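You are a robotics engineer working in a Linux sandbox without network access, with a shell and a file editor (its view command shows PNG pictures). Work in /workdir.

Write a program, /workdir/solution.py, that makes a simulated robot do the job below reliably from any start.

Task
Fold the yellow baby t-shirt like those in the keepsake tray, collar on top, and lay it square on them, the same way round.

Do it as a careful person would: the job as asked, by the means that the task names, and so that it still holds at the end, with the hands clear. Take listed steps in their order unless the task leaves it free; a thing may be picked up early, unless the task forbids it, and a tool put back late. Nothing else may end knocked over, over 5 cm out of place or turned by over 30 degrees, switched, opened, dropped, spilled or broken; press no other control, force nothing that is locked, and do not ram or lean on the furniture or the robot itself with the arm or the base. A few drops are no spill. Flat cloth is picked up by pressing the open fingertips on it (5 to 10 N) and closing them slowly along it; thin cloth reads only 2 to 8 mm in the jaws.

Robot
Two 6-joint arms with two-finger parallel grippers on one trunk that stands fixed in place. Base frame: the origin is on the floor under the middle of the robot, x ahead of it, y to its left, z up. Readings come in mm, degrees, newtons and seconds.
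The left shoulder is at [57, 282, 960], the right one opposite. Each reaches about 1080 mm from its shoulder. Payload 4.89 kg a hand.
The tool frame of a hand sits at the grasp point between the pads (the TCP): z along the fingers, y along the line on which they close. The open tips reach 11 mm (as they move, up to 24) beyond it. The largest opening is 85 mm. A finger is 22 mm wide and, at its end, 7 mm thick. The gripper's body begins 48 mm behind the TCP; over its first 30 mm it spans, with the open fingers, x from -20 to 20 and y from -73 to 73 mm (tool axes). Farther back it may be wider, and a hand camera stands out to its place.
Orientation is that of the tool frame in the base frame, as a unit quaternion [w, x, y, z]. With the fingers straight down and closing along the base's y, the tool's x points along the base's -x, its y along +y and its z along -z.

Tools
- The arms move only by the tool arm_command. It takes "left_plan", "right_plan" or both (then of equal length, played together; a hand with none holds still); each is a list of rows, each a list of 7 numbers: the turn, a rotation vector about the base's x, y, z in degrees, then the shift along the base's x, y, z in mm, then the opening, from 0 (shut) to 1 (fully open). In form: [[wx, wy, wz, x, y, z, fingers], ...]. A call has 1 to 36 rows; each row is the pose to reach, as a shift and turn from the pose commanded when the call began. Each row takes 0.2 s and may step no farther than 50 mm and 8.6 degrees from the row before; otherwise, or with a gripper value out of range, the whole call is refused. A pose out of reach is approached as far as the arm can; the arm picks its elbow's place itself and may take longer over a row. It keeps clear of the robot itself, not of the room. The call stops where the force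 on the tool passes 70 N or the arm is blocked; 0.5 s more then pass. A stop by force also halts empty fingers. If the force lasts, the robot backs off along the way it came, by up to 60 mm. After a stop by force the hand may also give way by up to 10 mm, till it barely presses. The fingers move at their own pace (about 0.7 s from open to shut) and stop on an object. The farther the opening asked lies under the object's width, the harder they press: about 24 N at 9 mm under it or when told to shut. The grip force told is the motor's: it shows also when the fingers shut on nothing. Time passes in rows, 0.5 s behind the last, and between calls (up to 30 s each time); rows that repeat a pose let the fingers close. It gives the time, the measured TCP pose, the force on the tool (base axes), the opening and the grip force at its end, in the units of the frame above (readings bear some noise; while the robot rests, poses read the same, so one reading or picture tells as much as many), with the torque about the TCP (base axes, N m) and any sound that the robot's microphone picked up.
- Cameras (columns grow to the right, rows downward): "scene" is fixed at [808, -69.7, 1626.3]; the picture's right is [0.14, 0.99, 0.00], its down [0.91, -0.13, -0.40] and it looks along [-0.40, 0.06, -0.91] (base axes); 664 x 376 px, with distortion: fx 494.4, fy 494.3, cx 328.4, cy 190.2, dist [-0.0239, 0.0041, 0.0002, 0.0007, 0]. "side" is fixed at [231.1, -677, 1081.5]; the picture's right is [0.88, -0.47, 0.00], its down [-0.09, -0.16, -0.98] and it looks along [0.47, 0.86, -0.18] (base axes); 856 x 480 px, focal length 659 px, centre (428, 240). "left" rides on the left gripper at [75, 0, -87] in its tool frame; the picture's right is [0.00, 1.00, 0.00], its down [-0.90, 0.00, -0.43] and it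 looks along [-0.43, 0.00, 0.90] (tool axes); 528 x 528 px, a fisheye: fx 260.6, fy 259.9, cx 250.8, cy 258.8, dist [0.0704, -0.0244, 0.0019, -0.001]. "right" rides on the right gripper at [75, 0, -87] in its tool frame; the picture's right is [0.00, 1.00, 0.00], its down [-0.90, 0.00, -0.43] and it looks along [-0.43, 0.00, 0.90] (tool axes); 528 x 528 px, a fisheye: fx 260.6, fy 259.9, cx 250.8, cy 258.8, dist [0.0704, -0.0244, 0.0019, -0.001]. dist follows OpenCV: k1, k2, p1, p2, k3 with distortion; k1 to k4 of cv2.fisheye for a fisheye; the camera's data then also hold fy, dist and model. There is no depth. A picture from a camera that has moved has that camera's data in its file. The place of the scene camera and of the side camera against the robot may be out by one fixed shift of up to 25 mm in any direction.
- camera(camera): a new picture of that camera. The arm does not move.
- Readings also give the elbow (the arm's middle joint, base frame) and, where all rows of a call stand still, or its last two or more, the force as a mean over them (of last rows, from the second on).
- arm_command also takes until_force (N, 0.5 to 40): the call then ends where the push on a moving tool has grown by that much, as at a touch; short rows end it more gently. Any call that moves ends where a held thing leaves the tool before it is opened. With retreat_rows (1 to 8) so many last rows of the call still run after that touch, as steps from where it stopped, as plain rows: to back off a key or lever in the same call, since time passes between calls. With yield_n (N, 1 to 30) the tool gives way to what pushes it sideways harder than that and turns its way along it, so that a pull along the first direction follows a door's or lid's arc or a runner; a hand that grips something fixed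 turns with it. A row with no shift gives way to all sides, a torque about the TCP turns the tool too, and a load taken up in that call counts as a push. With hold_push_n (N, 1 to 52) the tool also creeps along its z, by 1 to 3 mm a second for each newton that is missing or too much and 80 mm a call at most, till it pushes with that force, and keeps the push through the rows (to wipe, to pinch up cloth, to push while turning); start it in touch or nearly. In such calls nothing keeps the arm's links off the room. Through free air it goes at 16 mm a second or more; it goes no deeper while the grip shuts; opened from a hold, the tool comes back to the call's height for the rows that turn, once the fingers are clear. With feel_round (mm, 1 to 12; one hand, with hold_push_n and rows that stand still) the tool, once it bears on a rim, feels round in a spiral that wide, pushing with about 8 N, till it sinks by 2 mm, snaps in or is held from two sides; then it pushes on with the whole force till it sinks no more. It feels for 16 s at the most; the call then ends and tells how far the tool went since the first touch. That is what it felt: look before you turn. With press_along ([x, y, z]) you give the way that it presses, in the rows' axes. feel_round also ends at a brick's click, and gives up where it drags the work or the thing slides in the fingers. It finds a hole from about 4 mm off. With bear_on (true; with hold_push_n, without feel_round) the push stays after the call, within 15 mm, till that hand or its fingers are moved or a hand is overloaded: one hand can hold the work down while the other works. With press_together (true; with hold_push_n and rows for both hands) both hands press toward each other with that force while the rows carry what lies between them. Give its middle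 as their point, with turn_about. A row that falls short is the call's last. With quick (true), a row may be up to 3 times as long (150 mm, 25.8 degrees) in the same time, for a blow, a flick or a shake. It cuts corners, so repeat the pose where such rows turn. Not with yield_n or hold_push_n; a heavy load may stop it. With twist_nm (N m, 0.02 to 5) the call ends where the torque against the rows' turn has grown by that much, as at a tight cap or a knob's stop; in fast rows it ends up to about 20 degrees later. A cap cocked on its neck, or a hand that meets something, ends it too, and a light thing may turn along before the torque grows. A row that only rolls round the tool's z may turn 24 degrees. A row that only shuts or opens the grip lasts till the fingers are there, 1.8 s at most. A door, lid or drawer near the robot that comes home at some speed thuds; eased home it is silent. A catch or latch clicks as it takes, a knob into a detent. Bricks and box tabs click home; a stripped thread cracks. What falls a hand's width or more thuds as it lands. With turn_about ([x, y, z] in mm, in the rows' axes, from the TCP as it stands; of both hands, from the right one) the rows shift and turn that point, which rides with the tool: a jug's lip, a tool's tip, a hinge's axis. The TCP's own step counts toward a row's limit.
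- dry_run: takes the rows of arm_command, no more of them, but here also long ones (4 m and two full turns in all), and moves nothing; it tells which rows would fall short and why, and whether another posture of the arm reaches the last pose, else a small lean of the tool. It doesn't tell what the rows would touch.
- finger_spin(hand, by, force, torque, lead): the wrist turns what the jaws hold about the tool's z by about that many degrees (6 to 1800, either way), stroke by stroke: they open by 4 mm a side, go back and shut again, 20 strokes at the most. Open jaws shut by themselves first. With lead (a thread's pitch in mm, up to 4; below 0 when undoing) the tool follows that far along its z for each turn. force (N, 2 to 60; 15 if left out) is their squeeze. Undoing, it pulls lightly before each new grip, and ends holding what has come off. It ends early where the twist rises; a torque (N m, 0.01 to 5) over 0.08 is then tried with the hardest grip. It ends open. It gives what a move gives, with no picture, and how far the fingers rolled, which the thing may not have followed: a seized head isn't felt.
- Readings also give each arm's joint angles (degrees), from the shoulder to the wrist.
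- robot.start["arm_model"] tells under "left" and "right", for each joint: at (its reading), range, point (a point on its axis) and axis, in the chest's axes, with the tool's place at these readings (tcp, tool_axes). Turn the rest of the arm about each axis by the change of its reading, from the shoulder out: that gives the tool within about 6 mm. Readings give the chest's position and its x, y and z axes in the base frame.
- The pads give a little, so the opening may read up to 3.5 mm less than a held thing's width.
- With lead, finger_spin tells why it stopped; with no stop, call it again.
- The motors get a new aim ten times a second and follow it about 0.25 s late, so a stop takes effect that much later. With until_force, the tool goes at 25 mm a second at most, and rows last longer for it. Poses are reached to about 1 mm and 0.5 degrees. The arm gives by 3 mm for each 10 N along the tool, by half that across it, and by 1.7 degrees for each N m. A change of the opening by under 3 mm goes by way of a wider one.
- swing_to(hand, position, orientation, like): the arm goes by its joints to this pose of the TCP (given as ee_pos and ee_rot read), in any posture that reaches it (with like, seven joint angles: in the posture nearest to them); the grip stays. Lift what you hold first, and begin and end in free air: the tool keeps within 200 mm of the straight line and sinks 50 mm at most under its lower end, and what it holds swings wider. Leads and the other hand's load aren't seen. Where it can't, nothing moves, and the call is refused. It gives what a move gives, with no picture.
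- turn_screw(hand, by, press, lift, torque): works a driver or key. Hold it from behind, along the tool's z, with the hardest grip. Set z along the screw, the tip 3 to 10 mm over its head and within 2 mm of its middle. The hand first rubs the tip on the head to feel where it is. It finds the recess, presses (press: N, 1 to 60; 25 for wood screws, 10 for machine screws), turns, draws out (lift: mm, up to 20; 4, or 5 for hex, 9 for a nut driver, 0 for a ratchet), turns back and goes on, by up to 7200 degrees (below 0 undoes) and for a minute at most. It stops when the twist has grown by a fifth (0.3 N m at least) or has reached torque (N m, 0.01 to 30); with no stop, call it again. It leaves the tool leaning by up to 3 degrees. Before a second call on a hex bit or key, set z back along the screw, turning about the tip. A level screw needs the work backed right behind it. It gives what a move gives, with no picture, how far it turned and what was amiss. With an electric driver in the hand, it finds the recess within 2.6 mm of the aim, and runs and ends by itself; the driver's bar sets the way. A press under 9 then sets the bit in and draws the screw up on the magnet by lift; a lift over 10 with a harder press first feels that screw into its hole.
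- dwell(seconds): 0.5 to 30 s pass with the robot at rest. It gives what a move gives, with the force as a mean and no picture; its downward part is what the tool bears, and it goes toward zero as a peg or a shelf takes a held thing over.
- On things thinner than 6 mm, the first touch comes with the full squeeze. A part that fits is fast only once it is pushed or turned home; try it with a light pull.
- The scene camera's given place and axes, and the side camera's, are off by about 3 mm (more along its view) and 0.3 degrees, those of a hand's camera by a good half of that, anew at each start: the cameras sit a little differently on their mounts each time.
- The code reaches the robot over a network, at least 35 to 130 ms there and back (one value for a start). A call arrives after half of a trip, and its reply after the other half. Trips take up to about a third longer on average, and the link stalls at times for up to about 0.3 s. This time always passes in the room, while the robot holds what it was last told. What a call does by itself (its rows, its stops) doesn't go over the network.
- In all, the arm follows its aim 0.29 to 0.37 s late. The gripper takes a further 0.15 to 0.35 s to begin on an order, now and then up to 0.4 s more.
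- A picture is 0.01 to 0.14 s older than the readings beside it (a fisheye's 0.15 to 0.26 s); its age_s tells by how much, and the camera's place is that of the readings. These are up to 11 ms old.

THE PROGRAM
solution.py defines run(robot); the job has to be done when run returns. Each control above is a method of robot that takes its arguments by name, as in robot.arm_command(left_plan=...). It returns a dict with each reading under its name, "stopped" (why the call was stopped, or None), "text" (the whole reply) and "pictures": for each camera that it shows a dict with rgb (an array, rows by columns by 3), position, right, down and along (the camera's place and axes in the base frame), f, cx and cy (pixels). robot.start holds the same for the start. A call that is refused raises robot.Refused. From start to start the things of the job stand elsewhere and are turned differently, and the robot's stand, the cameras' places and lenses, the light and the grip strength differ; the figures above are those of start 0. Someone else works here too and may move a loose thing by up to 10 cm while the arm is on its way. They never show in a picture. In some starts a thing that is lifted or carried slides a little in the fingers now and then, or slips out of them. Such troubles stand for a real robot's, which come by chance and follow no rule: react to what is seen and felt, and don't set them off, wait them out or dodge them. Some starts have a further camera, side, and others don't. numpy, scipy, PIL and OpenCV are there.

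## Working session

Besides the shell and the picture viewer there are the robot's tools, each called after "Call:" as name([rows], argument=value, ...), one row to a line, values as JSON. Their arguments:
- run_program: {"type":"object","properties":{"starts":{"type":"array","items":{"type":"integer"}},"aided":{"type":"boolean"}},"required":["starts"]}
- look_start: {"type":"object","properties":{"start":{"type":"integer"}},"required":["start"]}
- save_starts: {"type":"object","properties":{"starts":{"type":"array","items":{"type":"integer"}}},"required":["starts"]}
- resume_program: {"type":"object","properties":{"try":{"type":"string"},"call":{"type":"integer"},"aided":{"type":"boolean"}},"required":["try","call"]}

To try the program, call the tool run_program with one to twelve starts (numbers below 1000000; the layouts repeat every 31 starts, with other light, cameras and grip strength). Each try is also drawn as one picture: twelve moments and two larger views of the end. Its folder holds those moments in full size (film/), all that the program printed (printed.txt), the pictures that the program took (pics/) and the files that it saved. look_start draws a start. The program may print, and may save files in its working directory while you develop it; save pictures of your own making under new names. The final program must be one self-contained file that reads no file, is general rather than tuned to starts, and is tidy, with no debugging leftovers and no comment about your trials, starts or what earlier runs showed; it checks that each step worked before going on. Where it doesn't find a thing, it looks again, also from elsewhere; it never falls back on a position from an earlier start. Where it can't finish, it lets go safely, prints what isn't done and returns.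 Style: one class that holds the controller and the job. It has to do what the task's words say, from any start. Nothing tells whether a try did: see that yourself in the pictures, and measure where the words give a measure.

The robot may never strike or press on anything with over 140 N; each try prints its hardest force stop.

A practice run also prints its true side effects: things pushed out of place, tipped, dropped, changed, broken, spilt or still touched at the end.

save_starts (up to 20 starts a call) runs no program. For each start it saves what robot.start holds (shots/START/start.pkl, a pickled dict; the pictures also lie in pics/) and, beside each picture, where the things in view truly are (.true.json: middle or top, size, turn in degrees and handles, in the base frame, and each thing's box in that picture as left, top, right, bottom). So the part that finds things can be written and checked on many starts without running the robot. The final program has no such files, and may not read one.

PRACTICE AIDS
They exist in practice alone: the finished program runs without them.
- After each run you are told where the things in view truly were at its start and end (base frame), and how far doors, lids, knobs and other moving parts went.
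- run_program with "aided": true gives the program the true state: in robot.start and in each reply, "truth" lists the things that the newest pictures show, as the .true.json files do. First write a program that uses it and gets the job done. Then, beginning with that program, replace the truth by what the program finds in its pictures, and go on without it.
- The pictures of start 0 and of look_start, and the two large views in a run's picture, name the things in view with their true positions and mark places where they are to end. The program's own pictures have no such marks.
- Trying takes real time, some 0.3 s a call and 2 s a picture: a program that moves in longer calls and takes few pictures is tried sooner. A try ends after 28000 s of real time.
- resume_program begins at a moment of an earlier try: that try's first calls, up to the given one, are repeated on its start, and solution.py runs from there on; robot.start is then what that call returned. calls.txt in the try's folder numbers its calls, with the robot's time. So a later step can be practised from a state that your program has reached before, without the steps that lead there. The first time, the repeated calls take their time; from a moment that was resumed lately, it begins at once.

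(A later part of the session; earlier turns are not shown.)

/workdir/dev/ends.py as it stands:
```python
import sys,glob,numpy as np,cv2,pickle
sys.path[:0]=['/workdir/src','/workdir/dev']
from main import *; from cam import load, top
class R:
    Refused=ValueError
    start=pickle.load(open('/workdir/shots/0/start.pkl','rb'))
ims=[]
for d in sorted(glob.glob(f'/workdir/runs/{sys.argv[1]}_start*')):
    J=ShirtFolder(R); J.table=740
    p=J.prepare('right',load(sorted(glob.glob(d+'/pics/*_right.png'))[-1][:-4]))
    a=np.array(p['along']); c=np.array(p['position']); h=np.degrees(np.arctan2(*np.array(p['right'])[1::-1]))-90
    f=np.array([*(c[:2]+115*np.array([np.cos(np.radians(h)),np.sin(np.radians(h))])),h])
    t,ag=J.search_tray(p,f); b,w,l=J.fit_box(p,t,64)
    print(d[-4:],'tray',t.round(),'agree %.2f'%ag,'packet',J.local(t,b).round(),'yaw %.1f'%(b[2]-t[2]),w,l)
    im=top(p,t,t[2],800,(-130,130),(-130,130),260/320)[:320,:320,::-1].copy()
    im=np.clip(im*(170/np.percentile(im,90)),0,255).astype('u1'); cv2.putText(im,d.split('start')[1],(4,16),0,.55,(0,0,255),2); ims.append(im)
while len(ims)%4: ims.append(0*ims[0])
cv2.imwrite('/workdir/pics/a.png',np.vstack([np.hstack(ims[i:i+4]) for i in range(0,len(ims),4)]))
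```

View /workdir/pics/a.png

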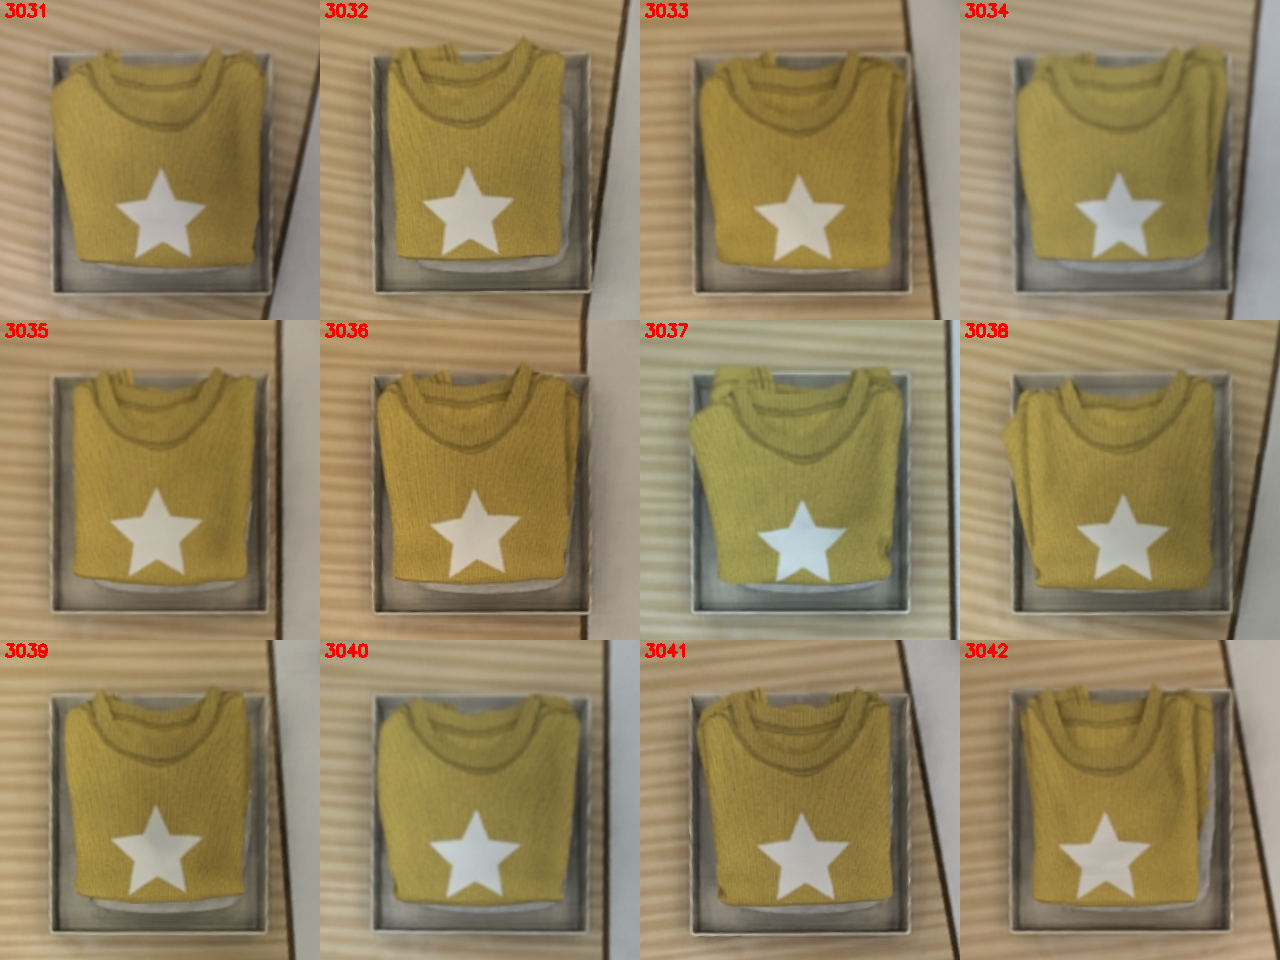

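Call:
run_program(starts=[3043,3044,3045,3046,3047,3048,3049])

```text
start 3043: the program ran to its end; ended at 121 s after 64 calls; force stops 0; side effects: none; picture: runs/029_start3043/film.png
truly, at the start (base frame, mm): yellow baby t-shirt middle [577.0, 72.0, 742.0], its own corners (two of the hem, then the upper outer ends) [[354.0, 29.0, 742.0], [552.0, -153.0, 744.0], [790.0, -5.0, 743.0], [482.0, 278.0, 743.0]], the middle of its top edge [686.0, 190.0, 742.0], 100% lying open; folded cream baby top middle [839.0, -223.0, 774.0], turned -37.0 degrees; folded blue baby top middle [839.0, -213.0, 754.0], turned -38.0 degrees; cream keepsake tray middle [839.0, -218.0, 752.0], turned -38.0 degrees
truly, at the end (base frame, mm): yellow baby t-shirt middle [836.0, -226.0, 799.0], its own corners (two of the hem, then the upper outer ends) [[862.0, -130.0, 791.0], [916.0, -178.0, 794.0], [825.0, -203.0, 800.0], [883.0, -241.0, 794.0]], the middle of its top edge [882.0, -161.0, 803.0], 26% lying open; folded cream baby top middle [841.0, -225.0, 774.0], turned -37.0 degrees; folded blue baby top middle [841.0, -215.0, 754.0], turned -38.0 degrees; cream keepsake tray middle [841.0, -220.0, 752.0], turned -37.0 degrees; green twine spool middle [1149.0, -209.0, 765.0], turned 135.0 degrees
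The shirt lies folded on the stack.

start 3044: the program ran to its end; ended at 138 s after 63 calls; force stops 0; side effects: none; picture: runs/029_start3044/film.png
truly, at the start (base frame, mm): yellow baby t-shirt middle [664.0, 136.0, 742.0], its own corners (two of the hem, then the upper outer ends) [[438.0, 124.0, 742.0], [609.0, -84.0, 744.0], [865.0, 31.0, 743.0], [598.0, 353.0, 743.0]], the middle of its top edge [788.0, 238.0, 742.0], 100% lying open; folded cream baby top middle [895.0, -143.0, 774.0], turned -47.0 degrees; folded blue baby top middle [899.0, -140.0, 754.0], turned -48.0 degrees; cream keepsake tray middle [895.0, -139.0, 752.0], turned -47.0 degrees
truly, at the end (base frame, mm): yellow baby t-shirt middle [891.0, -147.0, 797.0], its own corners (two of the hem, then the upper outer ends) [[931.0, -46.0, 791.0], [1000.0, -116.0, 788.0], [889.0, -121.0, 799.0], [924.0, -148.0, 793.0]], the middle of its top edge [945.0, -90.0, 797.0], 28% lying open; folded cream baby top middle [895.0, -147.0, 774.0], turned -46.0 degrees; folded blue baby top middle [899.0, -143.0, 754.0], turned -47.0 degrees; cream keepsake tray middle [896.0, -142.0, 752.0], turned -46.0 degrees; green twine spool middle [1220.0, -138.0, 765.0], turned 135.0 degrees
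The shirt lies folded on the stack.

start 3045: the program ran to its end; ended at 124 s after 63 calls; force stops 0; side effects: none; picture: runs/029_start3045/film.png
truly, at the start (base frame, mm): yellow baby t-shirt middle [618.0, 17.0, 742.0], its own corners (two of the hem, then the upper outer ends) [[395.0, -24.0, 742.0], [591.0, -208.0, 744.0], [830.0, -62.0, 743.0], [525.0, 224.0, 743.0]], the middle of its top edge [728.0, 134.0, 742.0], 100% lying open; folded cream baby top middle [860.0, -268.0, 774.0], turned -55.0 degrees; folded blue baby top middle [869.0, -270.0, 754.0], turned -56.0 degrees; cream keepsake tray middle [861.0, -264.0, 752.0], turned -56.0 degrees
truly, at the end (base frame, mm): yellow baby t-shirt middle [853.0, -264.0, 799.0], its own corners (two of the hem, then the upper outer ends) [[922.0, -189.0, 793.0], [946.0, -251.0, 797.0], [840.0, -234.0, 798.0], [884.0, -295.0, 800.0]], the middle of its top edge [917.0, -217.0, 799.0], 26% lying open; folded cream baby top middle [860.0, -269.0, 774.0], turned -55.0 degrees; folded blue baby top middle [869.0, -271.0, 754.0], turned -57.0 degrees; cream keepsake tray middle [862.0, -264.0, 752.0], turned -56.0 degrees; green twine spool middle [1184.0, -244.0, 765.0], turned 135.0 degrees
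The shirt lies folded on the stack.

start 3046: the program ran to its end; ended at 138 s after 65 calls; force stops 0; side effects: none; picture: runs/029_start3046/film.png
truly, at the start (base frame, mm): yellow baby t-shirt middle [531.0, -350.0, 742.0], its own corners (two of the hem, then the upper outer ends) [[348.0, -217.0, 742.0], [350.0, -486.0, 744.0], [620.0, -558.0, 743.0], [617.0, -140.0, 743.0]], the middle of its top edge [691.0, -349.0, 742.0], 100% lying open; folded cream baby top middle [415.0, -719.0, 774.0], turned -86.0 degrees; folded blue baby top middle [423.0, -716.0, 754.0], turned -88.0 degrees; cream keepsake tray middle [419.0, -716.0, 752.0], turned -87.0 degrees; green twine spool middle [665.0, -910.0, 765.0], turned 90.0 degrees
truly, at the end (base frame, mm): yellow baby t-shirt middle [407.0, -719.0, 798.0], its own corners (two of the hem, then the upper outer ends) [[499.0, -677.0, 803.0], [497.0, -762.0, 794.0], [418.0, -722.0, 794.0], [424.0, -775.0, 799.0]], the middle of its top edge [489.0, -719.0, 798.0], 26% lying open; folded cream baby top middle [415.0, -723.0, 774.0], turned -86.0 degrees; folded blue baby top middle [423.0, -720.0, 754.0], turned -88.0 degrees; cream keepsake tray middle [419.0, -720.0, 752.0], turned -87.0 degrees; green twine spool middle [665.0, -910.0, 765.0], turned 90.0 degrees
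The shirt lies folded on the stack.

start 3047: the program ran to its end; ended at 136 s after 63 calls; force stops 0; side effects: none; picture: runs/029_start3047/film.png
truly, at the start (base frame, mm): yellow baby t-shirt middle [694.0, -42.0, 742.0], its own corners (two of the hem, then the upper outer ends) [[475.0, -99.0, 742.0], [685.0, -268.0, 744.0], [912.0, -105.0, 743.0], [587.0, 158.0, 743.0]], the middle of its top edge [796.0, 83.0, 742.0], 100% lying open; folded cream baby top middle [960.0, -298.0, 774.0], turned -43.0 degrees
truly, at the end (base frame, mm): yellow baby t-shirt middle [959.0, -303.0, 799.0], its own corners (two of the hem, then the upper outer ends) [[988.0, -207.0, 800.0], [1049.0, -277.0, 791.0], [960.0, -264.0, 807.0], [989.0, -289.0, 792.0]], the middle of its top edge [1015.0, -251.0, 804.0], 27% lying open; folded cream baby top middle [963.0, -302.0, 774.0], turned -43.0 degrees; folded blue baby top middle [966.0, -296.0, 754.0], turned -44.0 degrees; cream keepsake tray middle [963.0, -297.0, 752.0], turned -44.0 degrees; green twine spool middle [1255.0, -315.0, 765.0], turned 135.0 degrees
The shirt lies folded on the stack.

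start 3048: the program ran to its end; ended at 119 s after 63 calls; force stops 0; side effects: none; picture: runs/029_start3048/film.png
truly, at the start (base frame, mm): yellow baby t-shirt middle [592.0, 102.0, 742.0], its own corners (two of the hem, then the upper outer ends) [[366.0, 113.0, 742.0], [515.0, -111.0, 744.0], [781.0, -24.0, 743.0], [549.0, 324.0, 743.0]], the middle of its top edge [726.0, 191.0, 742.0], 100% lying open; folded cream baby top middle [837.0, -239.0, 774.0], turned -43.0 degrees; folded blue baby top middle [841.0, -233.0, 754.0], turned -44.0 degrees; cream keepsake tray middle [838.0, -235.0, 752.0], turned -44.0 degrees
truly, at the end (base frame, mm): yellow baby t-shirt middle [830.0, -239.0, 800.0], its own corners (two of the hem, then the upper outer ends) [[850.0, -126.0, 796.0], [924.0, -200.0, 794.0], [823.0, -216.0, 800.0], [856.0, -264.0, 800.0]], the middle of its top edge [887.0, -183.0, 797.0], 26% lying open; folded cream baby top middle [839.0, -238.0, 774.0], turned -43.0 degrees; folded blue baby top middle [842.0, -232.0, 754.0], turned -44.0 degrees; cream keepsake tray middle [839.0, -233.0, 752.0], turned -43.0 degrees; green twine spool middle [1149.0, -209.0, 765.0], turned 135.0 degrees
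The shirt lies folded on the stack.

start 3049: the program ran to its end; ended at 135 s after 64 calls; force stops 0; side effects: none; picture: runs/029_start3049/film.png
truly, at the start (base frame, mm): yellow baby t-shirt middle [696.0, 11.0, 742.0], its own corners (two of the hem, then the upper outer ends) [[471.0, -19.0, 742.0], [658.0, -212.0, 744.0], [904.0, -78.0, 743.0], [613.0, 222.0, 743.0]], the middle of its top edge [811.0, 123.0, 742.0], 100% lying open; folded cream baby top middle [950.0, -242.0, 774.0], turned -37.0 degrees; folded blue baby top middle [950.0, -233.0, 754.0], turned -39.0 degrees; cream keepsake tray middle [950.0, -237.0, 752.0], turned -38.0 degrees
truly, at the end (base frame, mm): yellow baby t-shirt middle [946.0, -244.0, 799.0], its own corners (two of the hem, then the upper outer ends) [[978.0, -141.0, 788.0], [1046.0, -203.0, 798.0], [928.0, -219.0, 799.0], [985.0, -267.0, 793.0]], the middle of its top edge [987.0, -175.0, 798.0], 26% lying open; folded cream baby top middle [952.0, -243.0, 774.0], turned -38.0 degrees; folded blue baby top middle [952.0, -233.0, 754.0], turned -39.0 degrees; cream keepsake tray middle [952.0, -238.0, 752.0], turned -39.0 degrees; green twine spool middle [1255.0, -244.0, 765.0], turned 135.0 degrees
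The shirt lies folded on the stack.
```

```bash
cd /workdir && python3 dev/ends.py 029; md5sum solution.py runs/027_start3019/solution.py runs/029_start3049/solution.py; grep -nE "open\(|imwrite|imread|truth|pickle|^import|^from|^class|^def |print\(" solution.py
```

```text
3043 tray [ 841. -220.   53.] agree 0.38 packet [ 1. -1.] yaw 2.0 156.0 174.0
3044 tray [ 899. -142.   43.] agree 0.38 packet [ 1. -1.] yaw 2.2 168.0 170.0
3045 tray [ 859. -264.   34.] agree 0.37 packet [4. 3.] yaw -0.7 146.0 172.0
3046 tray [ 417. -719.    3.] agree 0.29 packet [ 0. -1.] yaw -1.3 152.0 174.0
3047 tray [ 965. -299.   46.] agree 0.35 packet [-3. -1.] yaw -3.8 166.0 166.0
3048 tray [ 835. -232.   46.] agree 0.35 packet [ 2. -2.] yaw 4.1 156.0 174.0
3049 tray [ 952. -241.   52.] agree 0.36 packet [1. 2.] yaw -1.5 154.0 174.0
9230ed2a94ec66f4475c0a66128c9275  solution.py
9230ed2a94ec66f4475c0a66128c9275  runs/027_start3019/solution.py
9230ed2a94ec66f4475c0a66128c9275  runs/029_start3049/solution.py
10:import cv2
11:import numpy as np
12:from scipy.spatial.transform import Rotation
15:class ShirtFolder:
686:                print('Not done: %s (%s).' % (', '.join(name for name, _ in steps[number:]), trouble))
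697:            print('The shirt lies folded on the stack.')
700:def run(robot):
```

View /workdir/pics/a.png

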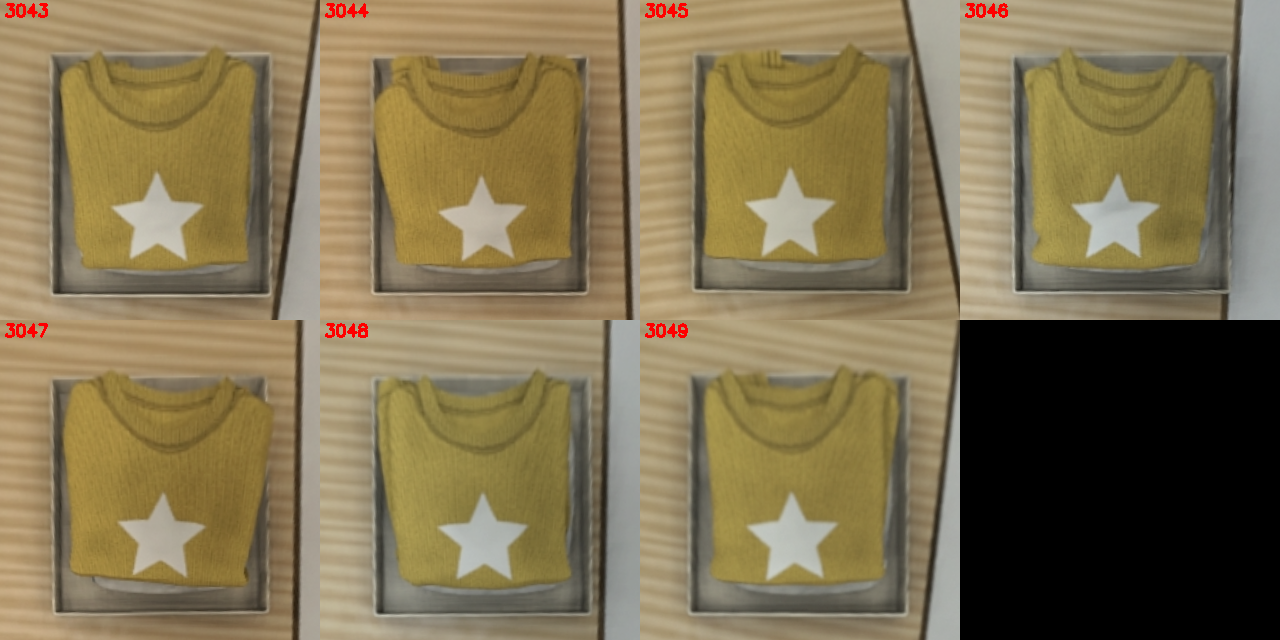

